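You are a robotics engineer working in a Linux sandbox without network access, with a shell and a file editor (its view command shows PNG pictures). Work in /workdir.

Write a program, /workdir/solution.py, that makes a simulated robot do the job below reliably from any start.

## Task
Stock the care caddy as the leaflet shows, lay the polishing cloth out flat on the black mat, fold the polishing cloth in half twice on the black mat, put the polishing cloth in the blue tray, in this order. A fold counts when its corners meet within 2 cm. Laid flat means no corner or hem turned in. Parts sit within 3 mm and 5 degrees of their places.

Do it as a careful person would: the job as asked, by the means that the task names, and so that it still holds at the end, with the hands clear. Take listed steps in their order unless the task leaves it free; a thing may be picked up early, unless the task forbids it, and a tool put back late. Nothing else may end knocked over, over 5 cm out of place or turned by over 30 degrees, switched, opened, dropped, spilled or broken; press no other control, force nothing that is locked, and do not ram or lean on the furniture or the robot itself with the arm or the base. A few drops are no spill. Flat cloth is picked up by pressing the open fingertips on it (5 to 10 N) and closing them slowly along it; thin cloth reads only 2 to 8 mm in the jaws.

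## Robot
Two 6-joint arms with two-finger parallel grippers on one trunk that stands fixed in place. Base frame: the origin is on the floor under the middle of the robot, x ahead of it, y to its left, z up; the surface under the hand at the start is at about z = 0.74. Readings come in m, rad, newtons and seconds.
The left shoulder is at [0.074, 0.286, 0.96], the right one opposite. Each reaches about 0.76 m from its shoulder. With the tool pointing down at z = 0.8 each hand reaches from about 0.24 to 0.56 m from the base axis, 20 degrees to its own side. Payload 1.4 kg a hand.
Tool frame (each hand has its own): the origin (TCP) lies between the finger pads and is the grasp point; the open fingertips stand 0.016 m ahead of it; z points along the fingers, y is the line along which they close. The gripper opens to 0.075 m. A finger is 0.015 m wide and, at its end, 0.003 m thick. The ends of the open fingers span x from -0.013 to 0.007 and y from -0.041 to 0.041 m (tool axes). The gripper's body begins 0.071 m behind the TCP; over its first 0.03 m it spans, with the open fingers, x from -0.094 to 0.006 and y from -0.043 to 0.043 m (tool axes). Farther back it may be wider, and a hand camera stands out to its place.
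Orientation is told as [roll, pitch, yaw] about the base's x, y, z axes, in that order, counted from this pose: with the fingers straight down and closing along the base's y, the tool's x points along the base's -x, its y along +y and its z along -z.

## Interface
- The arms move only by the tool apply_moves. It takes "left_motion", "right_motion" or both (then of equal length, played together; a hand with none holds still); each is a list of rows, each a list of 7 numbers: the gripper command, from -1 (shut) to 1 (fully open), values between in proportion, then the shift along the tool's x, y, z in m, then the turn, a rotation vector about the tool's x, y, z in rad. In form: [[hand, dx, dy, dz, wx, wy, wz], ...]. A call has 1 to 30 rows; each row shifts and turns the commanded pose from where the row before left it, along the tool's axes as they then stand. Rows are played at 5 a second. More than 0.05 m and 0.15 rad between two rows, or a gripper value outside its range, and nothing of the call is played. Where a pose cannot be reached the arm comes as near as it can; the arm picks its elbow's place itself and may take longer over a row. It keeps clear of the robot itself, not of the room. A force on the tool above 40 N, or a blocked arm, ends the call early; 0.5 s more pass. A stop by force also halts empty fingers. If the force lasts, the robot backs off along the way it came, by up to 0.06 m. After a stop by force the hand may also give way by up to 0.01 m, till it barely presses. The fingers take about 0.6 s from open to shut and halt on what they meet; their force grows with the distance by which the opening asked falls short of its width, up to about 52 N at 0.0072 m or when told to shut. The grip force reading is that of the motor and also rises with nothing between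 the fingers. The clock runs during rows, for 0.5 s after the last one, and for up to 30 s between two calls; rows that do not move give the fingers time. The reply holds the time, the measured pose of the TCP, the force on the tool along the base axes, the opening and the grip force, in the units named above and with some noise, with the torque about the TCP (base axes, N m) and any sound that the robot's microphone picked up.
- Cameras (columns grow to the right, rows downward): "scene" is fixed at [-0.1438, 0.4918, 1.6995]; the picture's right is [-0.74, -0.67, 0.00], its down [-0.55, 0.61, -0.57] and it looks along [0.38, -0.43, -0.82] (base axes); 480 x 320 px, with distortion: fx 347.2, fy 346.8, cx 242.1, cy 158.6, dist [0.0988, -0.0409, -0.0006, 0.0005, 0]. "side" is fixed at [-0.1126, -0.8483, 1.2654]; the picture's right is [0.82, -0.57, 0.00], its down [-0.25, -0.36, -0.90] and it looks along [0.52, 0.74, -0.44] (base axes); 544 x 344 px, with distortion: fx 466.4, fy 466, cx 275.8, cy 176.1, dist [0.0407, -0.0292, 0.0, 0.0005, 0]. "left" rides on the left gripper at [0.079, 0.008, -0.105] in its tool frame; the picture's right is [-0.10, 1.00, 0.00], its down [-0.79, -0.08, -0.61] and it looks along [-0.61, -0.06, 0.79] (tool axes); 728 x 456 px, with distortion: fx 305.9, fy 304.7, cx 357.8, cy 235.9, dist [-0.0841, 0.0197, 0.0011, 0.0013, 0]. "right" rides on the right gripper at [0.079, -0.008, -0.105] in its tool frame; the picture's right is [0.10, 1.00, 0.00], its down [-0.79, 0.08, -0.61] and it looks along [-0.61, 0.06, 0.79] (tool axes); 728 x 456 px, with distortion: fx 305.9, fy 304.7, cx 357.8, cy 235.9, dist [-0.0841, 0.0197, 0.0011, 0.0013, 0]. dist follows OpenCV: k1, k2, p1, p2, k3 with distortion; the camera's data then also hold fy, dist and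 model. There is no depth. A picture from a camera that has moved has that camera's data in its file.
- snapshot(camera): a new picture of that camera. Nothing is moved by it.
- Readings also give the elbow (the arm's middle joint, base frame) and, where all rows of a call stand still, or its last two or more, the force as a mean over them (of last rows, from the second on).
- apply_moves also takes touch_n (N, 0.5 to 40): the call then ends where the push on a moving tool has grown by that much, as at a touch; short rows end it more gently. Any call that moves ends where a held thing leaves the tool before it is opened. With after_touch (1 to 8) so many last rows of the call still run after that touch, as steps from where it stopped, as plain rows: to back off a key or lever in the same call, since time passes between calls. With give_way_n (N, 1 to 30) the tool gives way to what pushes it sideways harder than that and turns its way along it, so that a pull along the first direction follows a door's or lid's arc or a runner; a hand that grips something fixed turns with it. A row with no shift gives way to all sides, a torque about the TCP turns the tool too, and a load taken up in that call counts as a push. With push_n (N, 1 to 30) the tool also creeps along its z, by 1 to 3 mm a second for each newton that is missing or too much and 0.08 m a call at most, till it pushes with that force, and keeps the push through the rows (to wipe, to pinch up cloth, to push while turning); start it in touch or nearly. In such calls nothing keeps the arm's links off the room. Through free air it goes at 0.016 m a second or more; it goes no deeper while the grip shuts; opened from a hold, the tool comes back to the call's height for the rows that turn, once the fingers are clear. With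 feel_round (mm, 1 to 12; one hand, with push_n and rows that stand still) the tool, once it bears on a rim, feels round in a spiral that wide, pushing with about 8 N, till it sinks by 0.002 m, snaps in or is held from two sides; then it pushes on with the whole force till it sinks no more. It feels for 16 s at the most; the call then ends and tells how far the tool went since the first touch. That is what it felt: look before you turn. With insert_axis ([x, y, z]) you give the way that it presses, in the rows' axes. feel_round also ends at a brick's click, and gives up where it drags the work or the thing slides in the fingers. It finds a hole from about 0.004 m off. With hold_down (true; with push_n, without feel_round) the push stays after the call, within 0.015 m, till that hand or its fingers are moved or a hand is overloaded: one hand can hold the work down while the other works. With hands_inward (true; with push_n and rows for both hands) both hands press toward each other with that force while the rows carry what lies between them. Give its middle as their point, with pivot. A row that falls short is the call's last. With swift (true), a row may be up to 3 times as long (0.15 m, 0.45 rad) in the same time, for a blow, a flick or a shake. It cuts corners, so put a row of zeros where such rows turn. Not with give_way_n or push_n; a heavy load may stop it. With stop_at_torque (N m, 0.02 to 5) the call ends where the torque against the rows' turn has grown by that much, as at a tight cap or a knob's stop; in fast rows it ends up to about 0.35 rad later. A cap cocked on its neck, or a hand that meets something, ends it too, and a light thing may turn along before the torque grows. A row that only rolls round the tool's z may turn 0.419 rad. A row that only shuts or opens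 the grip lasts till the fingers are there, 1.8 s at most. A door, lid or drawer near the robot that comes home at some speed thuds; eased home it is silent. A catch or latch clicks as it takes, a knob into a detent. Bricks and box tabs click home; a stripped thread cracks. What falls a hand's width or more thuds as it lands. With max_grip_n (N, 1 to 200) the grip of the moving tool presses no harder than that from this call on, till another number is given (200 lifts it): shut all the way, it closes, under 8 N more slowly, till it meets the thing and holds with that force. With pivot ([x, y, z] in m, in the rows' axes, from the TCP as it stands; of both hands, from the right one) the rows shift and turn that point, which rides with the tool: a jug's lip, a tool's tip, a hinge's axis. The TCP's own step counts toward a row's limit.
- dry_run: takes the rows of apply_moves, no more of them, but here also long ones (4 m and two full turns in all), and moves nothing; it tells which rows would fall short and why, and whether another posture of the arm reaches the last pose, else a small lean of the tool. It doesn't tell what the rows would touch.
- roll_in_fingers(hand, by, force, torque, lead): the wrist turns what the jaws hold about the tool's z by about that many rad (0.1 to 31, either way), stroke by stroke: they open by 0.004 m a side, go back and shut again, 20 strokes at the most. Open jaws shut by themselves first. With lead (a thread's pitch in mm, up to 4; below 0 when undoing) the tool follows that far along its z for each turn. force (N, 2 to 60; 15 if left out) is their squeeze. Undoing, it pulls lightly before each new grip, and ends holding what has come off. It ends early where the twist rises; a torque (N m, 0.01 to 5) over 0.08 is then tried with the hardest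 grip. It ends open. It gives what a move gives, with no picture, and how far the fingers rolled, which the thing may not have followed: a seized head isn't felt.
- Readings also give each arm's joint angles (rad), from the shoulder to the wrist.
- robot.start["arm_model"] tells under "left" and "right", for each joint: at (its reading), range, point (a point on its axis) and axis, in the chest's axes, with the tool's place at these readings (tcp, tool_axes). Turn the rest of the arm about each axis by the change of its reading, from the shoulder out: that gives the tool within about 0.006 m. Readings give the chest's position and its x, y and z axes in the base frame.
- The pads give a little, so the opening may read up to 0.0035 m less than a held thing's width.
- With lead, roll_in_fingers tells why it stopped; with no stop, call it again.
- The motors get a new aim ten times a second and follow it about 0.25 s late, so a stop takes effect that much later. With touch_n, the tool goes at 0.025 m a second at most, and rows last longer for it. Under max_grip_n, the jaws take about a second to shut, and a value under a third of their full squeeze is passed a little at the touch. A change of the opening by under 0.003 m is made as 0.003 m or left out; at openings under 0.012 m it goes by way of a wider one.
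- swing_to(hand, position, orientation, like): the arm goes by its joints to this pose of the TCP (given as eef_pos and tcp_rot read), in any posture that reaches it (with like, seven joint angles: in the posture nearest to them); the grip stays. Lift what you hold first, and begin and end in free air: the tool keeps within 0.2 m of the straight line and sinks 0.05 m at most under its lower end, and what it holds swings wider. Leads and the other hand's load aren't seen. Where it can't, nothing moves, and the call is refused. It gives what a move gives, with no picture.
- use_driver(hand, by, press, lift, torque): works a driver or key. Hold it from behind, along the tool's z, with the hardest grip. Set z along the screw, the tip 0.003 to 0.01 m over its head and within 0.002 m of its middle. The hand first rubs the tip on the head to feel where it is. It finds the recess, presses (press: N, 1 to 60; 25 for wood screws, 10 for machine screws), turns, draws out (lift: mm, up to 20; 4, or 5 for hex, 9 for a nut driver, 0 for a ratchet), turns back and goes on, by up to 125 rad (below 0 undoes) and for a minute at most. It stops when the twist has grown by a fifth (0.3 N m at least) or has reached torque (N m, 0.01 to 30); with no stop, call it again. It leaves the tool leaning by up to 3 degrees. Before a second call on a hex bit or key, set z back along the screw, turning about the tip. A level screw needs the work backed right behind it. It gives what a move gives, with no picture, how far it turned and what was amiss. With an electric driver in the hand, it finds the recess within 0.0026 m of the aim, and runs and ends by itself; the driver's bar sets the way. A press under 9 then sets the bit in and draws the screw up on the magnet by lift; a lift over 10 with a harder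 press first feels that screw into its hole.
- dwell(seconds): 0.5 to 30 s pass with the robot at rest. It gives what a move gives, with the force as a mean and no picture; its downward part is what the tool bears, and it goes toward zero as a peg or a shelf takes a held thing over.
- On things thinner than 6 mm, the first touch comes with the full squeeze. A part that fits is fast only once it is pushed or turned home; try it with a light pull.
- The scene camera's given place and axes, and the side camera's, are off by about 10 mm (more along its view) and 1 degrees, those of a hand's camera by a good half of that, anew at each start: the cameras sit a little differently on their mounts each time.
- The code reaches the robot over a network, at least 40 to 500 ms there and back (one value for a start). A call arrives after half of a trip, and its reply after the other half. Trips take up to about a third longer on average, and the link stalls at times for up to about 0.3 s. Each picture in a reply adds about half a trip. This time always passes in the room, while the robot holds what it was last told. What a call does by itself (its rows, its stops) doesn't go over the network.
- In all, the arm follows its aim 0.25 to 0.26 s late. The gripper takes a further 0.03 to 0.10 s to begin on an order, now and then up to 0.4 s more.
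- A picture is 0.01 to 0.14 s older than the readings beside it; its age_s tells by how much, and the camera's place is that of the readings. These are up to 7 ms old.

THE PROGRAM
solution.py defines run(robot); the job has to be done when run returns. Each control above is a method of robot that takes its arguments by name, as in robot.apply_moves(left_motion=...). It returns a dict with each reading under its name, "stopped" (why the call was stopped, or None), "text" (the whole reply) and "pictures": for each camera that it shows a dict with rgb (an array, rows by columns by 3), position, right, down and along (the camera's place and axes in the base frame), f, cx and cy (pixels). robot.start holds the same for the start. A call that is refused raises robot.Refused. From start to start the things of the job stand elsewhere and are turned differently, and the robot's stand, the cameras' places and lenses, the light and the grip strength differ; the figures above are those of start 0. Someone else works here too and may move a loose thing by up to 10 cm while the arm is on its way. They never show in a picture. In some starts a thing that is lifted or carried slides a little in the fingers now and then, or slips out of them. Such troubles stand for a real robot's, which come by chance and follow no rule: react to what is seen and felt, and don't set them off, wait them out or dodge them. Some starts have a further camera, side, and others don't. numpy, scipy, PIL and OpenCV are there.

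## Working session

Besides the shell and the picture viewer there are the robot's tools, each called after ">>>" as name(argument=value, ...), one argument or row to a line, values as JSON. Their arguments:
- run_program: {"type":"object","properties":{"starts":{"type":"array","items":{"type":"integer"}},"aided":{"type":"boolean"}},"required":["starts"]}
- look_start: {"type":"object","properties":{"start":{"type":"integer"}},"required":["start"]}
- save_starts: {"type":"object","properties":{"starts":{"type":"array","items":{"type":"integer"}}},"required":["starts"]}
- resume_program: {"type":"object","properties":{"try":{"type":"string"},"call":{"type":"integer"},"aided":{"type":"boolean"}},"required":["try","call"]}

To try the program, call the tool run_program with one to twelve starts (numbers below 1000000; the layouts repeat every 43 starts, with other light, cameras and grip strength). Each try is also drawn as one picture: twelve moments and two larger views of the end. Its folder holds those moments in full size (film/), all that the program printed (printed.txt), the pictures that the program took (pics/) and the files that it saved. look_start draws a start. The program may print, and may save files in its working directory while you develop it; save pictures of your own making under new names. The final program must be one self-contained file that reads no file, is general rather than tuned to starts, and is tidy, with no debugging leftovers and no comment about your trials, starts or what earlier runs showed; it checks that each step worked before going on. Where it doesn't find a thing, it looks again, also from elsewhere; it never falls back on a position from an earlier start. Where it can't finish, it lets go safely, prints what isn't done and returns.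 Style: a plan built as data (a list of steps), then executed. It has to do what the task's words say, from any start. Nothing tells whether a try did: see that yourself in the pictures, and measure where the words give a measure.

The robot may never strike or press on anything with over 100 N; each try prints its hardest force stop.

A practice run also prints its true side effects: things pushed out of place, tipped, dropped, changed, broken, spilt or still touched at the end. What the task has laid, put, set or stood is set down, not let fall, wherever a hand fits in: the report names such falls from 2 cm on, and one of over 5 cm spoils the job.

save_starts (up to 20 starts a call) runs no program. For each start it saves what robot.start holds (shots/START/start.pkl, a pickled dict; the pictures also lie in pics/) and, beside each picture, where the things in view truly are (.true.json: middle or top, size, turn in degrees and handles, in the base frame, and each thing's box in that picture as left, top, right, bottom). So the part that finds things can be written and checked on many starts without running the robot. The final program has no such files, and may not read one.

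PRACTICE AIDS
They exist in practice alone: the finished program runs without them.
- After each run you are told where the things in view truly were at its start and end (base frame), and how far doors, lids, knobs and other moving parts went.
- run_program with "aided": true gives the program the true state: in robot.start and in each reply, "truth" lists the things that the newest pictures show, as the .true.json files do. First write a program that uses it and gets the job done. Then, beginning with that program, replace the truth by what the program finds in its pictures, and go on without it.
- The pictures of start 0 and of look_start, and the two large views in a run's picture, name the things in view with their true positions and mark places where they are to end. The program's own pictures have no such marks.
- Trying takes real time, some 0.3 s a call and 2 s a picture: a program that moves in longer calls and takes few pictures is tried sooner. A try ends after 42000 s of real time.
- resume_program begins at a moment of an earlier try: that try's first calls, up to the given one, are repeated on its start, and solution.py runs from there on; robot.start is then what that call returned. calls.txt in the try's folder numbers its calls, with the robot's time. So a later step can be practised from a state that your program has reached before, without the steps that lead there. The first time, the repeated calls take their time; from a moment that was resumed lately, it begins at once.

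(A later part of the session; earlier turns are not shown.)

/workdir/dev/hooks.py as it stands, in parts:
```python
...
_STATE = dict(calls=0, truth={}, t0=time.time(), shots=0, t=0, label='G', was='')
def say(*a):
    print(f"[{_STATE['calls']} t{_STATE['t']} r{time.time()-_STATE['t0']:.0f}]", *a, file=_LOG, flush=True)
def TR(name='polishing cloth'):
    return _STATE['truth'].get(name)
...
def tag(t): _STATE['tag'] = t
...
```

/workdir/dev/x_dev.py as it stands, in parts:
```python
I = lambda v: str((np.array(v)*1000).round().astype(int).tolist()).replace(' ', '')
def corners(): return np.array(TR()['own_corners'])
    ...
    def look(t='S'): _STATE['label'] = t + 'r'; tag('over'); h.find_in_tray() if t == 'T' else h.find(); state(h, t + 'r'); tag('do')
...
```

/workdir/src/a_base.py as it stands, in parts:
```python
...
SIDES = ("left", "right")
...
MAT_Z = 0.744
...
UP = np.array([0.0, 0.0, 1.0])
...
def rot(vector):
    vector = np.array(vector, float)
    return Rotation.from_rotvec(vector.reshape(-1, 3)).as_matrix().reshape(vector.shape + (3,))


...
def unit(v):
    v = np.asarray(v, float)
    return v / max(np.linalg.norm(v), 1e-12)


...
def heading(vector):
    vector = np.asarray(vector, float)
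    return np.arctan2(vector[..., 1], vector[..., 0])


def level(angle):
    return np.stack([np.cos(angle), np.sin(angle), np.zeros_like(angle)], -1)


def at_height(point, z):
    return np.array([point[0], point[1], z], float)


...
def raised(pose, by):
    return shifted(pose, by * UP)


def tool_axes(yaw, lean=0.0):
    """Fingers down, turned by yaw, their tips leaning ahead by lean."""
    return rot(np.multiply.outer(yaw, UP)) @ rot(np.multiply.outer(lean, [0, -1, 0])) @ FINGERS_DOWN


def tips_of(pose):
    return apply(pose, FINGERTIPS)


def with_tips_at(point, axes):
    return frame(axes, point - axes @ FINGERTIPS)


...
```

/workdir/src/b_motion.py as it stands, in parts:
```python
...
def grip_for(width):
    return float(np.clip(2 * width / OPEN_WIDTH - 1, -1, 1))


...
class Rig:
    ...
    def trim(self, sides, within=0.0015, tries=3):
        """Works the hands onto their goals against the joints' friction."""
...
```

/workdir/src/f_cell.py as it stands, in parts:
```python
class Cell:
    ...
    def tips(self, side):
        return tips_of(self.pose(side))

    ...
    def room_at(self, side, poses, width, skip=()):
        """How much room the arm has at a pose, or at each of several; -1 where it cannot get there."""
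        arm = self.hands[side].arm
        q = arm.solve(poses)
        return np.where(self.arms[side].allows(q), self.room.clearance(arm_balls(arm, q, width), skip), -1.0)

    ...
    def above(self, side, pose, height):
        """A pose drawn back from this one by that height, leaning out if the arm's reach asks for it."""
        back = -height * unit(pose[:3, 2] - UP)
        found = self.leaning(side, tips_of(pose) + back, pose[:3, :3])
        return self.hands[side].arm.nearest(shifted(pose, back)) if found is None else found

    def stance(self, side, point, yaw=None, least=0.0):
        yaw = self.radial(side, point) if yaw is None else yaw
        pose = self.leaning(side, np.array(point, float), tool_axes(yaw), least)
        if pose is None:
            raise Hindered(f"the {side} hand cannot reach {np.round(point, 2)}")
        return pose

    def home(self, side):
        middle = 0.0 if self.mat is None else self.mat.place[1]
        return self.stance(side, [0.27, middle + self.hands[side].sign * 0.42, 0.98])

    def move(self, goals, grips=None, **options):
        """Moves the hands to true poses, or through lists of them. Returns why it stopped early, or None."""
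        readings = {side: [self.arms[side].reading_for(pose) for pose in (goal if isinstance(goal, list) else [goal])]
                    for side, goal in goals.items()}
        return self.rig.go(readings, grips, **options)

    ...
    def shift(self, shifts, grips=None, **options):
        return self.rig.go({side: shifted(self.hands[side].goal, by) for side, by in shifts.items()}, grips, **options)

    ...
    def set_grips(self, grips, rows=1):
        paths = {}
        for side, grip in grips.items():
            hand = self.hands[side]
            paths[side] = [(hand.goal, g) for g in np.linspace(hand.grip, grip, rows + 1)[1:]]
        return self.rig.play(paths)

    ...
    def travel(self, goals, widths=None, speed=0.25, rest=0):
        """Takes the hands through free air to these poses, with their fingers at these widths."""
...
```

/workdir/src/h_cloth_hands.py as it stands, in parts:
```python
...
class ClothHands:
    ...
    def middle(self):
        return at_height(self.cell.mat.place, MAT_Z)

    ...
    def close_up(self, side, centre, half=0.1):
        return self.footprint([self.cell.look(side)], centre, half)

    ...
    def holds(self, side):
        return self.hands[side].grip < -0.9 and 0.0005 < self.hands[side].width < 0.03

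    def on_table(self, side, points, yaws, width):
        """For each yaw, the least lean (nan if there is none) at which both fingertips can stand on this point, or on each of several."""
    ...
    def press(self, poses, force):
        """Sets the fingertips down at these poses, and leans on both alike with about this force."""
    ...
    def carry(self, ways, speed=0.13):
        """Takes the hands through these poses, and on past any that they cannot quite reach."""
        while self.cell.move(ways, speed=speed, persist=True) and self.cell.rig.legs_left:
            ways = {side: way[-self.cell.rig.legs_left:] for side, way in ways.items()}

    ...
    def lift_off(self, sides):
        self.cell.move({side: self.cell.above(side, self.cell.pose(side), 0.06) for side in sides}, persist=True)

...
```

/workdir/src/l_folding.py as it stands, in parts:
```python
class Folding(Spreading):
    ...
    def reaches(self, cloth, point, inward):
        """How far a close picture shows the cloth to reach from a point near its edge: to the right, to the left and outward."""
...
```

```bash
cd /workdir; cat src/l_folding.py
```

```text
class Folding(Spreading):
    """Folding the flat cloth twice, each time by lifting its middle line and laying it down doubled, and putting it away."""

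    # The way of the fingers as they lay a doubled cloth down, as (distance before the end, height).
    FIRST_LAYING = [(0.21, 0.185), (0.205, 0.135), (0.19, 0.115), (0.13, 0.105), (0.07, 0.06), (0.03, 0.025), (0.008, 0.012), (0, 0.004)]
    SECOND_LAYING = [(0.195, 0.15), (0.19, 0.105), (0.175, 0.09), (0.13, 0.075), (0.085, 0.045), (0.06, 0.025), (0.008, 0.016), (0, 0.008)]

    HEMS, HEM_WIDTH = {"left": [2, 3], "right": [0, 1]}, 0.045
    RIDGE_WIDTH, RIDGE_FIRST = 0.052, True

    def is_halved(self):
        quad = self.quad
        return self.on_mat() and quad.fill > 0.95 and 0.135 < quad.box.min() < 0.156 and 0.275 < quad.size[1] < 0.3

    def is_bundle(self):
        """Whether the cloth has about the shape that two folds give it."""
        return 0.015 < self.seen.area < 0.024 and self.quad.fill > 0.78 and self.quad.box.max() < 0.18

    def is_quartered(self):
        return self.is_bundle() and self.on_mat() and self.quad.fill > 0.92 and self.quad.box.max() < 0.153

    def in_tray_axes(self, points):
        return apply(inverse(level_frame(self.cell.tray.place)), points)[..., :2]

    def is_over_tray(self):
        return self.is_bundle() and np.abs(self.in_tray_axes(self.seen.middle)).max() < 0.07

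    def is_in_tray(self):
        return self.is_bundle() and np.abs(self.in_tray_axes(self.seen.outline)).max() < Tray.half[0] + 0.003

    def reaches(self, cloth, point, inward):
        """How far a close picture shows the cloth to reach from a point near its edge: to the right, to the left and outward."""
        offsets = cloth.outline[cloth.free] - point
        depth, aside = offsets @ inward, offsets @ np.cross(UP, inward)
        ends = [(np.abs(depth - 0.04) < 0.028) & (sign * aside > 0.06) for sign in (-1, 1)]
        if min(end.sum() for end in ends) < 15:
            raise Hindered("the ends of the cloth are not in view")
        lines = [np.polyfit(depth[end], aside[end], 1) for end in ends]
        edge = (np.abs(aside) < 0.05) & (depth < 0.05)
        return [abs(offset) / math.hypot(1, slope) for slope, offset in lines] + [-np.median(depth[edge]) if edge.sum() > 10 else np.nan]

    def pinch_middles(self, tracks, width, force, inset, thickest=0.03, within=0.0045, tries=4):
        """Each hand pinches midway along its edge of the cloth, and sets the cloth down to try again if that is seen to be off."""
        cell, nudges = self.cell, dict.fromkeys((track.side for track in tracks), 0.0)
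        for left_to_go in reversed(range(tries)):
            for track in tracks:
                inward, point = track.grasp.inward, tips_of(track.poses[0])
                right, left, out = self.reaches(self.close_up(track.side, self.quad.middle, 0.26), point, inward)
                track.poses[0] = shifted(track.poses[0], ((left - right) / 2 + nudges[track.side]) * np.cross(UP, inward)
                                         + np.nan_to_num(inset - out) * inward)
                aimed(self, track, right, left, out)
            held, missed = self.pinch({track.side: track.poses[0] for track in tracks}, width, force, 0.022), []
            for track in tracks:
                right, left, _ = self.reaches(self.close_up(track.side, self.quad.middle, 0.26), cell.tips(track.side), track.grasp.inward)
                off = (right - left) / 2
                pinched(self, track, right, left, off)
                if track.side not in held or left_to_go and (abs(off) > within or right + left > 0.265 or self.hands[track.side].width > thickest):
                    nudges[track.side] -= np.clip(0.4 * off, -0.004, 0.004) * (track.side in held)
                    missed.append(track)
            if not missed:
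                return
            tracks = missed
            cell.move({track.side: raised(track.poses[0], 0.006) for track in tracks}, speed=0.1, persist=True)
            cell.set_grips({track.side: grip_for(width) for track in tracks}, 5)
            cell.move({track.side: cell.above(track.side, track.poses[0], 0.08) for track in tracks}, rest=1)
        raise Hindered("the cloth did not come up in the fingers")

    def hem_tracks(self, side, point):
        """Tracks on which a hand lifts the cloth by this point of a side hem, and lays it down square to the robot."""
        cell, quad, sign = self.cell, self.quad, self.hands[side].sign
        end = np.array([max(self.middle[0] - 0.135, 0.31), self.best_place()[1] + sign * (apart(point, quad.middle) + 0.003), MAT_Z])
        stations = [(point + rise * UP, quad.yaw) for rise in (0.07, 0.13, 0.18)] + [(end + [back, 0, rise], 0.0) for back, rise in self.FIRST_LAYING]
        tracks = []
        for askew, lean in itertools.product((0.0, 0.2, 0.4), (0.15, 0.27, 0.0)):
            turn = -sign * (math.pi / 2 - askew)
            first = with_tips_at(point, tool_axes(quad.yaw + turn, lean))
            if cell.room_at(side, first, self.HEM_WIDTH) > 0.002:
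                poses = [cell.leaning(side, spot, tool_axes(yaw + turn, lean), width=0.01) for spot, yaw in stations]
                if not any(pose is None for pose in poses):
                    tracks.append(Track(side, Grasp(point, level(quad.yaw - sign * math.pi / 2)), 3 * askew + abs(lean - 0.15), [first] + poses))
        return tracks

    def fold_once(self):
        """Both hands lift the cloth by the middles of its side hems, and lay it down with the fold toward the robot."""
        hems = {side: self.quad.corners[self.HEMS[side]].mean(axis=0) for side in SIDES}
        team = self.pick(self.teams({side: self.hem_tracks(side, at_height(hems[side] + 0.017 * unit(self.quad.middle - hems[side]), MAT_Z))
                                     for side in SIDES}, 8))
        self.hover({track.side: track.poses[0] for track in team}, self.HEM_WIDTH, 0.11)
        self.pinch_middles(team, self.HEM_WIDTH, self.FORCE, 0.017)
        spare = (apart(*[self.cell.tips(side) for side in SIDES]) - apart(*[track.grasp.point for track in team])) / 2
        self.carry({track.side: [shifted(pose, -spare * track.grasp.inward) for pose in track.poses[1:]] for track in team})
        self.let_go(dict.fromkeys(SIDES, level(0.0)), wipe=0.025)

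    def doubling(self, sides, points, yaw):
        """The track on which a hand that can pinch at all these points lifts the halved cloth by the last, and lays it down to the left."""
        point, teams = points[-1], []
        end = np.array([point[0], self.middle[1] + 0.1, MAT_Z])
        stations = [(point + rise * UP, 0.0) for rise in (0.06, 0.11, 0.15)] + [(end + [0, -back, rise], 1.0) for back, rise in self.SECOND_LAYING]
        for side in sides:
            lean = self.on_table(side, points, [yaw], self.RIDGE_WIDTH)[0]
            if np.isfinite(lean):
                teams += self.teams({side: [self.track(side, Grasp(point, level(yaw)), (abs(lean), yaw, lean), stations, -yaw)]})
        return self.pick(teams, self.RIDGE_WIDTH)[0]

    def raise_ridge(self, side, pose, inward):
        """Pinches the middle of the first fold, where both layers come up together, so that a ridge stays standing across the cloth."""
        cell, track = self.cell, Track(side, Grasp(tips_of(pose), inward), 0.0, [pose])
        self.hover({side: pose}, self.RIDGE_WIDTH, 0.11)
        self.pinch_middles([track], self.RIDGE_WIDTH, 10.0, 0.018, 0.0058, tries=3)
        cell.move({side: [raised(track.poses[0], 0.04), raised(track.poses[0], 0.018)]}, speed=0.12, persist=True)
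        cell.set_grips({side: grip_for(0.04)}, 3)
        cell.move({side: cell.above(side, track.poses[0], 0.1)})

    def fold_again(self):
        """One hand lifts the halved cloth by a ridge across its middle, and lays it down with the new fold to the left."""
        quad, ahead = self.quad, level(self.quad.yaw)
        middle = at_height(quad.middle, MAT_Z)
        near = middle - (quad.size[0] / 2 - 0.018) * ahead
        track = self.doubling(SIDES, [near, middle], quad.yaw)
        side = track.side; say('   side', side, 'lean', round(math.degrees(math.acos(-track.poses[0][2, 2]))), 'ridge first', self.RIDGE_FIRST)
        if self.RIDGE_FIRST:
            self.raise_ridge(side, shifted(track.poses[0], near - middle), ahead)
        self.hover({side: track.poses[0]}, self.RIDGE_WIDTH, 0.11)
        self.pinch_middles([track], self.RIDGE_WIDTH, 3.0 if self.RIDGE_FIRST else 10.0, quad.size[0] / 2, 0.0058, tries=3)
        self.carry({side: track.poses[1:5]}); stage(self, side, 'hang')
        self.carry({side: track.poses[5:]}); stage(self, side, 'laid')
        self.let_go({side: level(-math.pi / 2)}, wipe=0.025)

    def square_up(self, width=0.07):
        """Closes the fingers part way on the stack of corners from both sides, which pushes the layers into line."""
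        corner, inward = self.quad.corners[1], self.quad.inwards[1]
        cell, point = self.cell, at_height(corner + 0.017 * inward, MAT_Z)
        teams = [team for side in SIDES for team in self.teams(
            {side: [self.track(side, Grasp(point, inward), option, []) for option in self.options(side, point, heading(inward), width)
                    if abs(wrap(option[1] - heading(inward), math.pi)) < 0.3]})]
        track, = self.pick(teams, width)
        self.hover({track.side: track.poses[0]}, width)
        tip = self.tip_in(self.close_up(track.side, corner), corner, -inward)
        self.press({track.side: shifted(track.poses[0], (tip - corner) * [1, 1, 0] - 0.003 * inward)}, 6.0)
        cell.set_grips({track.side: grip_for(0.016)}, round(width / 0.009))
        cell.set_grips({track.side: grip_for(0.045)}, 3)
        self.lift_off([track.side])

    def find_tray(self):
        view = self.cell.look_at("left", self.cell.tray.place, 0.04, 0.26)
        self.cell.tray = self.cell.find(Tray, "left", [view], ndimage.binary_dilation(view.cached(clothiness) > 0.7, iterations=4))
        return view

    def find_in_tray(self):
        view = self.find_tray()
        self.seen = self.look_round(at_height(self.cell.tray.place, MAT_Z), [view])
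        if self.seen.area < 0.006 or not self.seen.free.all():
            return self.find()
        self.quad = Quad(self.seen)

    def centre_in_tray(self):
        middle = at_height(self.cell.tray.place, MAT_Z)
        off = (self.seen.middle - middle) * [1, 1, 0]
        self.drag(["left"], self.seen.middle - 0.035 * unit(off), -off)

    def put_away(self):
        """The left hand takes the folded cloth by the corner where both folds meet, and draws it over the rim into the tray."""
        cell, side, quad = self.cell, "left", self.quad
        self.find_tray()
        corner, outward = quad.corners[3], -quad.inwards[3]
        grasp, tracks = Grasp(at_height(corner - 0.026 * outward, MAT_Z), -outward), []
        options = self.options(side, grasp.point, heading(outward), 0.06)[:8]
        for way in level(wrap(cell.tray.place[2], math.pi / 2) + np.radians([135, 45])):
            end, turn = at_height(cell.tray.place, MAT_Z) + 0.073 * way + 0.012 * np.sign(way[0]) * np.cross(UP, way), wrap(heading(way) - heading(outward))
            stations = [(grasp.point + share * (end - 0.09 * way - grasp.point) + rise * UP, share)
                        for share, rise in ((0.15, 0.05), (0.6, 0.055), (1.0, 0.055))]
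            stations += [(end - back * way + rise * UP, 1.0) for back, rise in ((0.04, 0.04), (0.005, 0.025), (0.0, 0.008))]
            tracks += [self.track(side, grasp, (cost + 0.6 * abs(turn), yaw, lean), stations, turn) for cost, yaw, lean in options]
        track, = self.pick(self.teams({side: tracks}), 0.03); say('   tray turn', round(math.degrees(track.turn)), 'cost', round(track.cost, 2))
        self.hover({side: track.poses[0]}, 0.06)
        tip = self.tip_in(self.close_up(side, corner), corner, outward)
        if not self.pinch({side: shifted(track.poses[0], (tip + 0.004 * outward - corner) * [1, 1, 0])}, 0.06, 6.0, 0.025):
            raise Hindered("the cloth did not come up in the fingers")
        self.carry({side: track.poses[1:]})
        self.let_go({side: np.zeros(3)}, 0.03)
```

```bash
cd /workdir; cat dev/mk.sh; cat dev/zz.py; cat dev/vv.py; cat runs/130_start5/log.txt | cut -c1-260; sed -n 1,200p runs/130_start5/calls.log | cut -c1-200 | tail -32
```

```text
#!/bin/bash
cd /workdir; cat src/*.py "$@" > solution.py; python3 -m py_compile solution.py && wc -l solution.py; date
"""zz.py run_start ... : crops round the fingers of the stage views, and the last top view"""
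from lib import *
ims=[];labs=[];C=0
for r in sys.argv[1:]:
    vs=sorted(views(f'runs/{r}',''),key=lambda v:int(v.name.split('_')[0])); n=len(ims)
    for v in vs:
        if str(v.tag).startswith('st') and v.tag[3:] not in os.environ.get('X','').split():
            ims.append(marked(v)[::-1,::-1][110:456,200:546].copy()); labs.append(f"{r[:3]} {v.tag}")
    g=[v for v in vs if str(v.tag).startswith('over')]; g=[v for v in g if v.tag==g[-1].tag][-2:]
    ims.append(drawtop(g,g[-1].truth['polishing cloth']['centre'],float(os.environ.get('H',0.13)),tips=False)); labs.append(r); C=max(C,len(ims)-n)
show(ims,int(os.environ.get('C',C)),int(os.environ.get('W',300)),labs)
"""vv.py run_start:call[:to] ... : full views, upright"""
from lib import *
ims=[];labs=[]
for a in sys.argv[1:]:
    r,*n=a.split(':'); lo=int(n[0]); hi=int(n[-1])
    for f in sorted(glob.glob(f'runs/{r}/views/*.pkl'),key=lambda f:int(os.path.basename(f).split('_')[0])):
        if lo<=int(os.path.basename(f).split('_')[0])<=hi:
            v=load_view(f)
            if not str(v.tag).startswith(os.environ.get('T','')): continue
            im=marked(v) if v.truth.get('polishing cloth') else v.rgb[...,::-1].copy()
            if os.environ.get('HID'): im[v.hidden]//=2
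            ims.append(im[::-1,::-1].copy()); labs.append(f"{r[4:]} {v.name} {v.tag}")
show(ims,int(os.environ.get('C',3)),int(os.environ.get('W',560)),labs)
[126 t233.5 r976] STATE Sr open 0.99 area 0.0809 sides [286,286,279,281] fill 0.968 dent 3 yaw -1 off [7,-1] miss [0,3,1,3] blunt [3,4,3,2] true [-13,7,9,-6] z [1,1,1,1]
[126 t233.5 r976]    place by [12,11,0]
[129 t233.5 r980] ERROR File "solution.py", line 2806, in first_step | File "solution.py", line 2854, in place | File "solution.py", line 1504, in pick
[132 t238.1 r985] STATE Sr open 0.99 area 0.0806 sides [287,285,277,281] fill 0.967 dent 4 yaw -1 off [7,-2] miss [0,4,0,3] blunt [3,4,4,3] true [-13,8,7,-6] z [1,1,1,1]
[135 t243.0 r994]    corners [-3,-3,0] None
[143 t256.3 r1063]    note apply_moves {} {'stopped': 'stopped in row 5 (left hand): the arm was blocked (arm near the other arm); the commanded pose is now the measured one', 'stopped in row 5 (left hand)': 'the arm was blocked (arm near the other arm); the c
[145 t256.3 r1074]    ST hump [-20,-116,1] [264,-152,1] [266,137,1] [-18,104,1] w [367,342] top 22
[146 t258.9 r1084]    note apply_moves {} {'left hand out of reach, approached as far as the arm can': 'row 1 (row 1: the arm would meet the other arm; short by 0.012 m and 0.035 rad)', 'right hand out of reach, approached as far as the arm can': 'row 1 (row 1
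[146 t258.9 r1084]    rolls [21, 21]
[150 t273.5 r1140]    tip left [-5,6,3]
[151 t273.5 r1142]    tip right [-2,-10,3]
[157 t280.9 r1160]    ST in [-18,-137,1] [264,-152,2] [266,136,1] [-16,126,1] w [461,463] top 15
[158 t283.6 r1165]    note apply_moves {} {'stopped': 'stopped in row 1 (left hand): the force on the tool passed its limit at 40 N (the readings are from after the stop); the commanded pose is now the measured one', 'stopped in row 1 (left hand)': 'the force 
[160 t283.6 r1169]    ST shut [-18,-137,1] [264,-152,2] [266,136,1] [-16,126,1] w [379,384] top 15
[163 t288.9 r1182] STATE Fr open 0.96 area 0.0790 sides [285,290,277,270] fill 0.953 dent 4 yaw -0 box [286,290] mat 1 MEET {} z [1,1,1,2]
[163 t288.9 r1182] END
124 233.5 go l tips [304,143,314] aim [2,3,7] F [-1.1,0.2,-1.1] w 74.8 tilt 129 | r tips [303,-271,310] aim [-1,-6,3] F [-0.4,0.2,-0.3] w 74.5 tilt -251 |
127 DRY {'left hand would fall short': 'row 1, 2 (row 1: the arm would meet the other arm; short by 0.015 m and 0.035 rad; another posture of the arm reaches the last pose)'}
128 DRY {'left hand would fall short': 'row 1, 2 (row 1: the arm would meet the other arm; short by 0.015 m and 0.035 rad; another posture of the arm reaches the last pose)'}
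129 DRY {'left hand would fall short': 'row 1, 2 (row 1: the arm would meet the other arm; short by 0.015 m and 0.035 rad; another posture of the arm reaches the last pose)'}
130 238.1 go l tips [305,144,316] aim [1,2,5] F [-1.1,1.7,-1.1] w 74.8 tilt 128 | r tips [303,-273,311] aim [-2,-4,3] F [-0.6,0.6,-1.3] w 74.5 tilt -250 |
133 243.0 go l tips [274,45,68] aim [26,99,248] F [-0.8,0.8,1.1] w 69.9 tilt 12 | r tips [277,-134,69] aim [17,-138,238] F [1.0,-0.3,1.5] w 69.4 tilt -11 |
136 246.5 go l tips [267,42,7] aim [6,1,58] F [-0.1,-0.2,0.4] w 69.9 tilt 10 | r tips [272,-132,8] aim [-2,1,57] F [-0.5,-0.9,0.4] w 69.4 tilt -11 |
137 247.7 trim l tips [271,38,10] aim [-9,6,-7] F [-0.9,0.3,1.1] w 69.9 tilt 7 | r tips [269,-132,7] aim [-2,-1,-3] F [0.8,0.0,0.3] w 69.4 tilt -9 |
138 248.8 trim l tips [267,42,7] aim [2,-6,1] F [1.2,-1.3,-1.3] w 69.9 tilt 14 | r tips [266,-131,10] aim [1,1,-2] F [-1.8,-0.3,0.0] w 69.4 tilt -12 |
139 250.0 trim l tips [269,39,10] aim [-2,3,-1] F [0.8,-0.3,-0.3] w 69.9 tilt 10 | r tips [271,-130,10] aim [-10,-2,2] F [-1.2,-0.7,0.7] w 69.4 tilt -9 |
140 251.6 go l tips [269,39,5] aim [0,-2,7] F [0.6,0.4,3.2] w 69.9 tilt 2 | r tips [271,-130,5] aim [-1,-3,3] F [0.8,-0.6,5.9] w 69.4 tilt -2 |
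141 253.0 go l tips [270,38,4] aim [-7,4,-9] F [0.5,0.9,7.7] w 69.9 tilt -3 | r tips [271,-129,5] aim [-6,-7,-9] F [0.5,-1.5,8.0] w 69.4 tilt 1 |
142 254.3 go l tips [270,38,4] aim [-5,5,-19] F [0.5,2.5,5.9] w 69.7 tilt 1 | r tips [270,-129,5] aim [-7,-6,-13] F [0.1,-1.3,6.2] w 69.4 tilt -3 |
143 256.3 f1 l tips [268,27,6] aim [0,13,-19] F [0.7,-1.1,2.5] w 36.7 tilt -3 | r tips [269,-120,6] aim [-2,-12,-12] F [0.6,0.2,1.4] w 34.2 tilt -0 |
146 258.9 go l tips [267,26,6] aim [1,1,0] F [0.0,-1.4,0.2] w 36.7 tilt -2 | r tips [267,-118,6] aim [1,-1,0] F [0.1,-0.6,-0.8] w 37.1 tilt -1 |
147 263.1 go l tips [268,352,236] aim [-4,-316,-227] F [0.7,0.2,-0.2] w 45.6 tilt -0 | r tips [267,-118,6] aim [0,0,0] F [0.2,-0.1,-0.4] w 37.1 tilt 1 |
148 268.5 go l tips [268,353,236] aim [-3,2,0] F [0.5,-0.3,0.2] w 45.6 tilt -0 | r tips [272,-117,58] aim [4,8,-41] F [0.0,0.4,-1.0] w 46.1 tilt -367 |
149 273.5 go l tips [269,31,55] aim [6,307,188] F [0.9,0.2,0.0] w 45.6 tilt 368 | r tips [272,-116,58] aim [-2,-4,-3] F [0.3,0.8,-0.7] w 46.1 tilt -369 |
152 276.8 go l tips [266,36,13] aim [2,-5,36] F [-1.0,0.4,5.2] w 45.6 tilt 365 | r tips [270,-129,16] aim [2,9,38] F [0.5,-0.5,0.8] w 46.1 tilt -369 |
153 278.0 trim l tips [266,36,13] aim [-3,3,-6] F [-0.6,0.6,2.9] w 45.6 tilt 365 | r tips [268,-129,13] aim [-2,-3,-2] F [-3.7,-3.2,11.7] w 46.1 tilt -373 |
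154 279.1 trim l tips [265,35,13] aim [-2,6,-5] F [-1.8,3.3,4.4] w 45.6 tilt 366 | r tips [268,-129,13] aim [-4,-4,-4] F [-2.6,-2.5,12.5] w 46.1 tilt -373 |
155 280.9 go l tips [269,36,11] aim [-2,-5,0] F [-7.5,4.0,14.2] w 46.1 tilt 297 | r tips [271,-130,10] aim [-7,-4,-2] F [-14.1,-6.8,34.4] w 46.3 tilt -288 |
158 283.6 set_grips l tips [269,35,11] aim [21,-2,-2] F [-8.6,3.7,15.2] w 37.9 tilt 296 | r tips [266,-129,10] aim [27,1,-2] F [-14.3,-7.4,33.7] w 38.4 tilt -266 |
161 288.9 go l tips [306,143,317] aim [-39,-99,-308] F [0.0,0.2,-0.3] w 75.0 tilt 120 | r tips [305,-276,318] aim [-41,131,-309] F [-0.7,-0.8,-1.4] w 75.0 tilt -254 |
```

```bash
cd /workdir; cat > dev/x_r.py <<'EOF'
R = math.radians
def page(point, inward, roll, lean=0.0):
    across = np.cross(UP, inward); yaw = heading(across) if across[0] > 0 else heading(-across)
    return with_tips_at(point, rot(np.multiply.outer(-np.asarray(roll), across)) @ tool_axes(yaw, lean))
def watch(h, side, name, B, o=None):
    t = _STATE['tag']; tag('st ' + name); [h.cell.look(s) for s in ([side] if isinstance(side, str) else side)]; tag(t); k = corners(); o = h.cell.tips(side if isinstance(side, str) else side[0]) if o is None else o
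    say('   ST', name, *[f'{i}:' + I(B @ (k[i] - o)) for i in range(4)], 'w', I([h.hands[s].width*10 for s in SIDES]), 'top', I(TR()['top_z'] - MAT_Z))
def r1(h, W=70, W2=24, F=8.0, inset=10, roll=60, lean=10, depth=13, Wi=38, aside=0, stop=0, slack=0.12, r2=0.98, wipe=35, zend=14, zin=0.5, high=0.6, lead=35, short=17):
    cell, quad = h.cell, h.quad; side = 'left'; eye = SIDES
    W, W2, inset, depth, Wi, aside = [v/1000 for v in (W, W2, inset, depth, Wi, aside)]; roll, lean = R(roll), R(lean)
    ends = [at_height(quad.corners[i].mean(axis=0), MAT_Z) for i in ([2, 3], [0, 1])]; inward = unit(ends[1] - ends[0]); ahead = level(quad.yaw); B = np.array([ahead, inward, UP])
    point = ends[0] + inset*inward
    pose = with_tips_at(point, tool_axes(heading(inward), h.on_table(side, point, [heading(inward)], W)[0]))
    cell.travel({side: cell.above(side, pose, 0.09), 'right': cell.stance('right', [0.3, quad.middle[1] - 0.33, 0.98], 0.9)}, {side: W}, rest=1)
    right, left, out = h.reaches(h.close_up(side, quad.middle, 0.2), point, inward); say('   aim', I([right, left, out]))
    point = point + (left - right)/2*np.cross(UP, inward) + (inset - out)*inward + aside*ahead; pose = with_tips_at(point, pose[:3, :3]); hem = point - inset*inward
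    h.press({side: pose}, F); z0 = cell.tips(side)[2]
    cell.set_grips({side: grip_for(W2)}, round((W - W2)/0.007)); watch(h, side, 'hump', B, hem)
    cell.move({side: [raised(pose, 0.012), raised(pose, 0.045)]}, speed=0.1)
    n = math.sin(roll)*UP + math.cos(roll)*inward
    def at(d, z): return page(hem + d*inward + z*UP + (Wi/2 + 0.003)*n, inward, roll, lean)
    cell.travel({side: at(-0.03, 0.04)}, {side: Wi}); cell.move({side: at(-0.02, zin/1000 + 0.002)}, speed=0.12, rest=1); cell.rig.trim([side])
    watch(h, side, 'before', B, hem); say('   z0', I(z0 - MAT_Z), 'F', h.hands[side].force)
    cell.move({side: at(depth, zin/1000)}, speed=0.06, rest=1); say('   in', I(B @ (cell.tips(side) - tips_of(at(depth, zin/1000)))), 'F', h.hands[side].force)
    cell.set_grips({side: -1.0}, 6); watch(h, side, 'shut', B, hem)
    if stop == 1 or not h.holds(side): return
    mid = at_height(hem + 0.139*inward, MAT_Z + 0.005); L = 0.139 - depth
    last = mid + (0.139 - short/1000)*inward + (zend/1000 - 0.005)*UP
    rolls = np.radians(np.arange(-60, 41, 5)); final = rolls[np.argmax(cell.room_at(side, page(last + 0.01*UP, inward, rolls, lean), 0.02) > 0.003)]; say('   final roll', round(math.degrees(final)))
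    def arc(t):
        t = R(t); r = L*(1 - slack*math.sin(2*t)**2) if t < math.pi/2 else L*(1 - (1 - r2)*math.sin(t)**0.3)
        p = mid + r*(high*math.sin(t)*UP - math.cos(t)*inward); want = min(roll, math.pi/2 - t - R(lead)*math.sin(t))
        rolls = want + np.radians(np.arange(0, 120, 5)); ps = page(p, inward, rolls, lean)
        i = np.argmax(cell.room_at(side, ps, 0.01) > 0.003); _STATE.setdefault('rolls', []).append(round(math.degrees(rolls[i]))); return ps[i]
    h.carry({side: [arc(t) for t in (20, 35, 50)]}, 0.1); watch(h, 'right', 'up', B, cell.tips(side))
    h.carry({side: [arc(t) for t in (65, 80, 95)]}, 0.1); watch(h, 'right', 'top', B, cell.tips(side))
    h.carry({side: [arc(t) for t in (110, 125, 140)]}, 0.1); watch(h, 'right', 'down', B, cell.tips(side))
    cell.travel({'right': cell.home('right')})
    h.carry({side: [arc(152), arc(163), page(last, inward, final, lean)]}, 0.08); watch(h, side, 'placed', B); say('   rolls', _STATE.pop('rolls'))
    cell.set_grips({side: grip_for(0.016)}, 3); cell.shift({side: wipe/1000*inward}, speed=0.06); h.lift_off([side])
EOF
echo "131 118_start5 123 look();r1(h);look('F')" >> dev/resume.txt; dev/mk.sh dev/hooks.py dev/x_dev.py dev/x_r.py; ls runs | tail -2
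```

```text
2883 solution.py
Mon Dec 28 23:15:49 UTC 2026
129_start4
130_start5
```

>>> resume_program(
  try="118_start5",
  call=123,
  aided=true,
)

```text
start 5: the program ran to its end; ended at 297 s after 37 calls; force stops 0; side effects: none; picture: runs/131_start5/film.png
truly, at the start (base frame, m): floor oil bottle middle [0.219, -0.456, 0.79], turned -174.0 degrees; beeswax jar middle [0.288, -0.432, 0.76], turned 9.0 degrees; felt buffer middle [0.3, -0.551, 0.764], turned -9.0 degrees; light stain pot middle [0.24, -0.352, 0.763], turned -49.0 degrees; dark stain pot middle [0.279, -0.297, 0.763], turned -172.0 degrees; polishing cloth middle [0.47, 0.301, 0.76], its own corners [[0.431, 0.285, 0.741], [0.487, 0.192, 0.741], [0.421, 0.252, 0.747], [0.538, 0.385, 0.743]], 22% lying open; black mat top [0.353, -0.07, 0.744], turned -90.0 degrees; tray top [0.283, 0.285, 0.744], turned -92.0 degrees; care caddy middle [0.423, -0.395, 0.753], turned -90.0 degrees; blue tray middle [0.283, 0.285, 0.75], turned -92.0 degrees; leaflet middle [0.679, -0.193, 0.873], turned -100.0 degrees
truly, at the end (base frame, m): floor oil bottle middle [0.219, -0.456, 0.79], turned -174.0 degrees; beeswax jar middle [0.288, -0.432, 0.76], turned 9.0 degrees; felt buffer middle [0.3, -0.551, 0.764], turned -9.0 degrees; light stain pot middle [0.24, -0.352, 0.763], turned -49.0 degrees; dark stain pot middle [0.279, -0.297, 0.763], turned -172.0 degrees; polishing cloth middle [0.399, -0.116, 0.751], its own corners [[0.243, -0.181, 0.745], [0.406, -0.061, 0.764], [0.517, -0.177, 0.761], [0.528, -0.192, 0.745]], 47% lying open; black mat top [0.353, -0.07, 0.744], turned -90.0 degrees; tray top [0.283, 0.285, 0.744], turned -92.0 degrees; blue tray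 middle [0.283, 0.285, 0.75], turned -92.0 degrees; care caddy middle [0.423, -0.395, 0.753], turned -90.0 degrees
```

```bash
cd /workdir; cut -c1-260 runs/131_start5/log.txt; C=3 W=520 ./py dev/vv.py 131_start5:130:400
```

```text
[126 t233.6 r9] STATE Sr open 0.99 area 0.0807 sides [286,285,279,281] fill 0.969 dent 3 yaw -1 off [7,-1] miss [0,3,1,2] blunt [2,4,3,2] true [-13,7,9,-6] z [1,1,1,1]
[128 t238.1 r14]    aim [142,139,10]
[136 t251.8 r71]    ST hump 0:[-152,275,1] 1:[-119,-9,1] 2:[113,-1,1] 3:[132,286,1] w [235,745] top 19
[142 t263.3 r109]    ST before 0:[-152,275,1] 1:[-123,-8,1] 2:[113,-1,1] 3:[132,286,1] w [385,745] top 19
[142 t263.3 r109]    z0 2 F [-0.4  0.6 -0.7]
[143 t265.8 r114]    in [-1,1,0] F [0.7 0.9 0.8]
[145 t268.7 r131]    ST shut 0:[-152,277,1] 1:[-115,-5,1] 2:[112,0,1] 3:[132,286,1] w [20,745] top 23
[145 t268.7 r131]    final roll 15
[147 t272.3 r149]    ST up 0:[-154,208,-56] 1:[-84,-66,-56] 2:[79,-58,-38] 3:[130,216,-56] w [20,745] top 64
[149 t275.6 r171]    ST top 0:[-153,126,-66] 1:[-26,-96,-66] 2:[47,-48,-65] 3:[131,136,-66] w [20,745] top 71
[151 t278.7 r193]    ST down 0:[-157,43,-49] 1:[-1,-97,-43] 2:[53,-61,-46] 3:[128,53,-49] w [20,745] top 53
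[154 t285.4 r233]    ST placed 0:[-158,13,-17] 1:[3,-104,2] 2:[117,9,2] 3:[127,24,-17] w [20,745] top 37
[154 t285.4 r233]    rolls [58, 35, 13, -7, -14, -5, 2, 6, 13, 17, 17]
[160 t295.3 r264] STATE Fr open 0.47 area 0.0374 sides [292,140,259,131] fill 0.891 dent 9 yaw -2 box [287,146] mat 1 MEET {32:24} z [1,20,17,1]
[160 t295.3 r264] END
```

View /workdir/view/a.png

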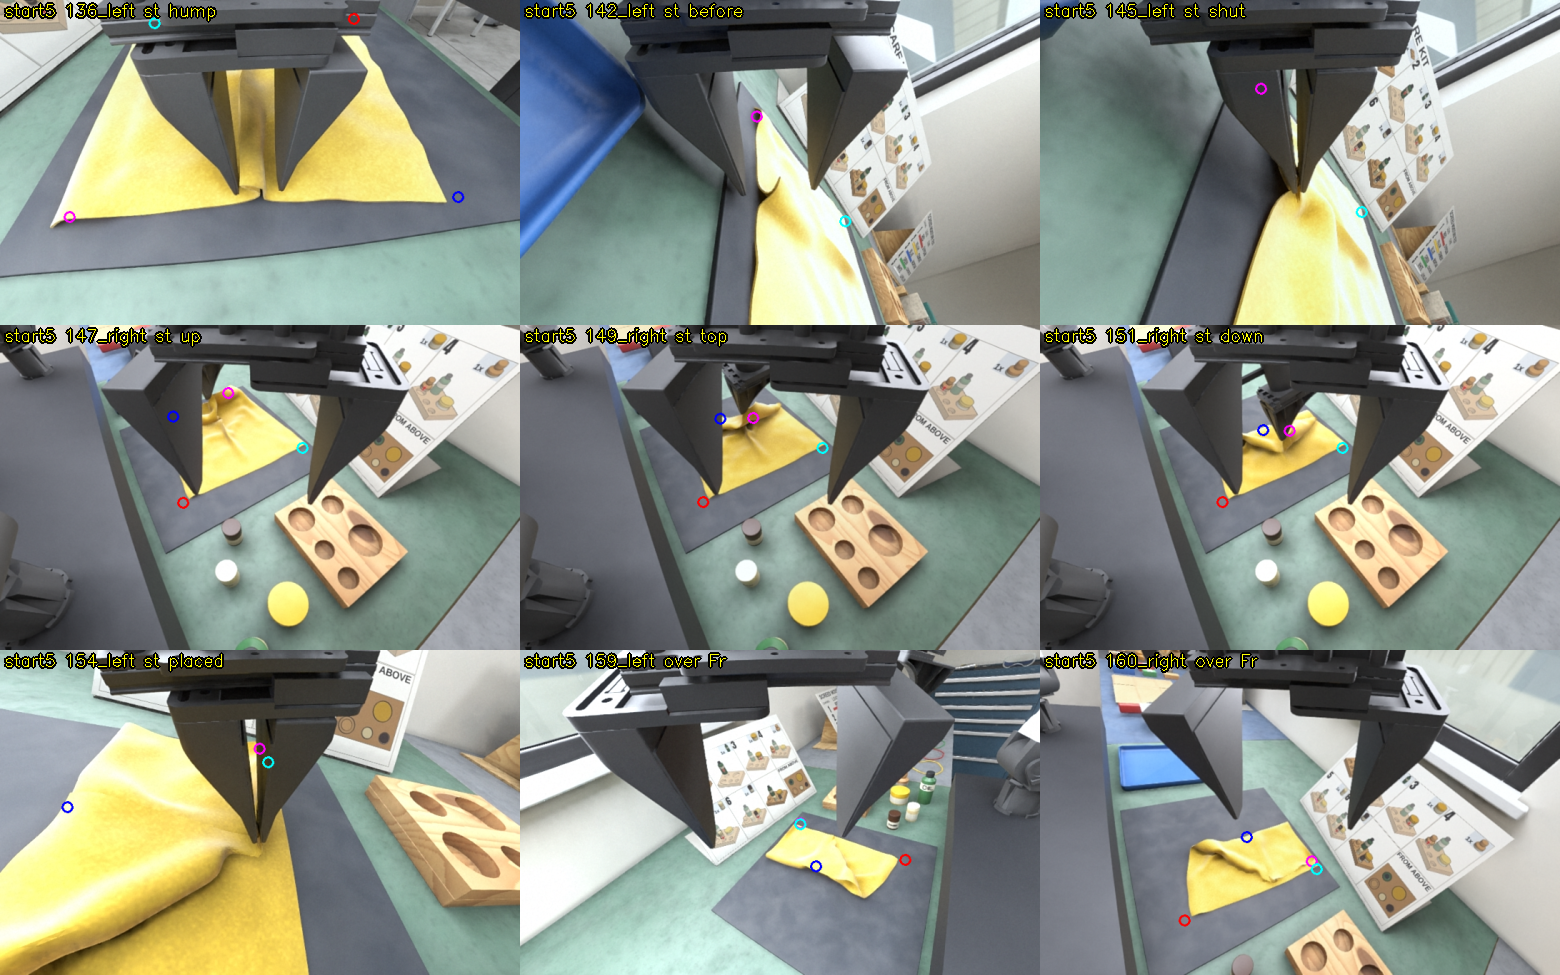

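```bash
cd /workdir; cut -c1-150 dev/resume.txt | head -100 | tr '\n' '|' | cut -c1-6000; echo; for r in $(ls runs | awk -F_ '$1<100' ); do m=$(grep -h "STATE F" runs/$r/log.txt 2>/dev/null | grep -o "MEET {[^}]*}" | tr '\n' ' '); [ -n "$m" ] && echo "$r $m"; done | cut -c1-150 | head -90
```

```text
067 055_start10 83 look();f1(h,45,6,-6,False,LEVEL=0);look('F')|068 055_start10 83 look();f1(h,33,6,-6)|069 055_start10 83 look();f1(h,53,6,-6)|070 055_start10 83 look();f1(h,68,6,-6)|071 055_start10 102 look('F');f2(h);look('G')|072 055_start10 102 look('F');f2(h,s1=40,pre=False,W2=60,F2=7);look('G')|073 055_start9 158 look('F');f2(h);look('G')|074 055_start31 168 look('F');f2(h);look('G')|075 055_start10 102 look('F');f3(h)|076 055_start9 158 look('F');f3(h)|077 055_start31 168 look('F');f3(h)|078 055_start10 102 look('F');f4(h)|079 055_start31 168 look('F');f4(h,drag=45)|080 055_start10 102 look('F');f5(h)|081 055_start31 168 look('F');f5(h,drag=40,e=7)|082 055_start10 102 look('F');f5(h,stops=(112,76))|083 055_start10 102 look('F');f6(h);look('G')|084 055_start31 168 look('F');f6(h,drag=30,e=7);look('G')|085 055_start9 158 look('F');f6(h);look('G')|086 055_start10 102 look('F');f7(h,ROLL(100));look('G')|087 055_start31 168 look('F');f7(h,ROLL(100));look('G')|088 055_start31 168 look('F');f8(h);look('G')|089 055_start9 158 look('F');f8(h);look('G')|090 055_start31 168 look('F');f8(h);look('G')|091 055_start9 158 look('F');f8(h);look('G')|092 055_start31 168 look('F');f9(h,e=3);look('G')|093 055_start9 158 look('F');f9(h,e=4);look('G')|094 055_start9 158 look('F');f10(h,e=4);look('G')|095 055_start10 102 look('F');f10(h,e=4);look('G')|096 055_start31 168 look('F');e1(h,[(0,10,60,12),(-85,18,60,12),(85,7,45,2)]);look('F')|097 055_start10 102 look('F');e1(h,[(0,18,50,10),(-85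,7,60,2),(85,7,45,14)]);look('F')|098 055_start31 168 look('F');f11(h,e=4);look('G')|099 055_start9 158 look('F');f11(h,e=4);look('G')|100 055_start10 102 look('F');f11(h,e=4,W1=36);look('G')|101 055_start31 168 look('F');e2(h,[(0,10,55,14,25),(-85,10,55,14,25),(85,15,55,14,25)]);look('F')|102 055_start10 102 look('F');e2(h,[(0,10,55,16,-25),(-85,10,55,16,-25),(85,10,55,16,25)]);look('F')|103 055_start9 158 look('F');e2(h,[(0,10,55,18,25),(-85,10,55,18,-25),(85,10,55,18,0)]);look('F')|104 055_start31 148 look();upto(10);plan[9].__dict__.update(tries=1,fall_back=None);plan[8].__dict__.update(fall_back=None);8|105 104_start31 171 look('G');h.fold_again();look('G')|106 055_start9 141 look();upto(10);plan[9].__dict__.update(tries=1,fall_back=None);plan[8].__dict__.update(fall_back=None);8|107 055_start10 83 look();upto(10);plan[9].__dict__.update(tries=1,fall_back=None);plan[8].__dict__.update(fall_back=None);8|108 055_start10 83 look();g1(h,55,(0.41,-0.075));look('F');g2(h);look('G')|109 055_start9 141 look();g1(h,55,(0.39,-0.075));look('F');g2(h);look('G')|110 107_start10 106 look('F');s1(h);look('G')|111 107_start10 106 look('F');s1(h,1);look('G')|112 104_start31 171 look('F');s1(h,-1,yn=45);look('G')|113 107_start10 106 look('F');s2(h,1);look('G')|114 104_start31 171 look('F');s2(h,-1);look('G')|115 107_start10 106 look('F');s3(h,1,lays=(P1,P2,P3));look('G')|116 104_start31 171 look('F');s3(h,-1,lays=(P1,P2,P3));look('G')|117 104_start31 171 look('F');iron(h);look('F');s3(h,-1,lays=(P2,));look('G')|118 cloth|119 118_start4 258 look('F');p1(h);look('G')|120 118_start4 258 look('F');p1(h,W=70,W2=30);look('G')|121 118_start4 258 look('F');p1(h,W=55,W2=16);look('G')|122 118_start4 258 look('F');p1(h,W=70,W2=30);look('G')|123 118_start4 258 look('F');p1(h,-1,W=74,W2=30,inset=8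,roll=63,depth=15);look('G')|124 118_start4 258 look('F');p1(h,W=70,W2=30,aside=-16);look('G')|125 118_start4 258 look('F');p1(h,W=70,W2=30,aside=-5,high=0.6,lead=35);look('G')|126 118_start4 258 look('F');p1(h,W=70,W2=30,twist=35,lead=25);look('G')|127 118_start4 258 look('F');p2(h);look('G')|128 118_start4 258 look('F');p2(h,W=48,edge=4,aside=8,high=0.8,zs=10);look('G')|129 118_start4 258 look('F');p3(h);look('F');p3(h,roll=24,Wi=52,depth=8);look('F')|130 118_start5 123 look();place(h);look();f1(h);look('F')|131 118_start5 123 look();r1(h);look('F')|

055_start0 MEET {21:2,30:1} MEET {21:2,30:2} 
055_start10 MEET {21:0,30:6} MEET {21:1,30:7} 
055_start11 MEET {} 
055_start13 MEET {} 
055_start16 MEET {10:2,32:3} MEET {10:5,20:8,21:3,30:8,31:11,32:12} 
055_start31 MEET {10:7,32:5} MEET {10:6,32:4} 
055_start5 MEET {10:25,32:25} MEET {10:36,20:2,21:35,30:2,31:39,32:5} 
055_start8 MEET {10:31,32:13} MEET {10:38,32:13} 
055_start9 MEET {21:3,30:6} MEET {21:3,30:5} 
064_start8 MEET {10:29,32:18} MEET {} MEET {} MEET {} MEET {} MEET {21:10,30:8} 
065_start0 MEET {} MEET {} MEET {} MEET {} MEET {} MEET {} MEET {} MEET {10:63,32:7} 
067_start10 MEET {21:31,30:15} 
071_start10 MEET {21:1,30:17} 
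072_start10 MEET {21:1,30:17} 
073_start9 MEET {21:7,30:16} 
074_start31 MEET {10:7,32:5} 
075_start10 MEET {21:1,30:17} 
076_start9 MEET {21:7,30:16} 
077_start31 MEET {10:7,32:5} 
078_start10 MEET {21:1,30:17} 
079_start31 MEET {10:7,32:5} 
080_start10 MEET {21:1,30:17} 
081_start31 MEET {10:7,32:5} 
082_start10 MEET {21:1,30:17} 
083_start10 MEET {21:1,30:17} 
084_start31 MEET {10:7,32:5} 
085_start9 MEET {21:7,30:16} 
086_start10 MEET {21:1,30:17} 
087_start31 MEET {10:7,32:5} 
088_start31 MEET {10:7,32:5} 
089_start9 MEET {21:7,30:16} 
090_start31 MEET {10:7,32:5} 
091_start9 MEET {21:7,30:16} 
092_start31 MEET {10:7,32:5} 
093_start9 MEET {21:7,30:16} 
094_start9 MEET {21:7,30:16} 
095_start10 MEET {21:1,30:17} 
096_start31 MEET {10:7,32:5} MEET {10:16,32:9} 
097_start10 MEET {21:1,30:17} MEET {21:4,30:7} 
098_start31 MEET {10:7,32:5} 
099_start9 MEET {21:7,30:16} 
```

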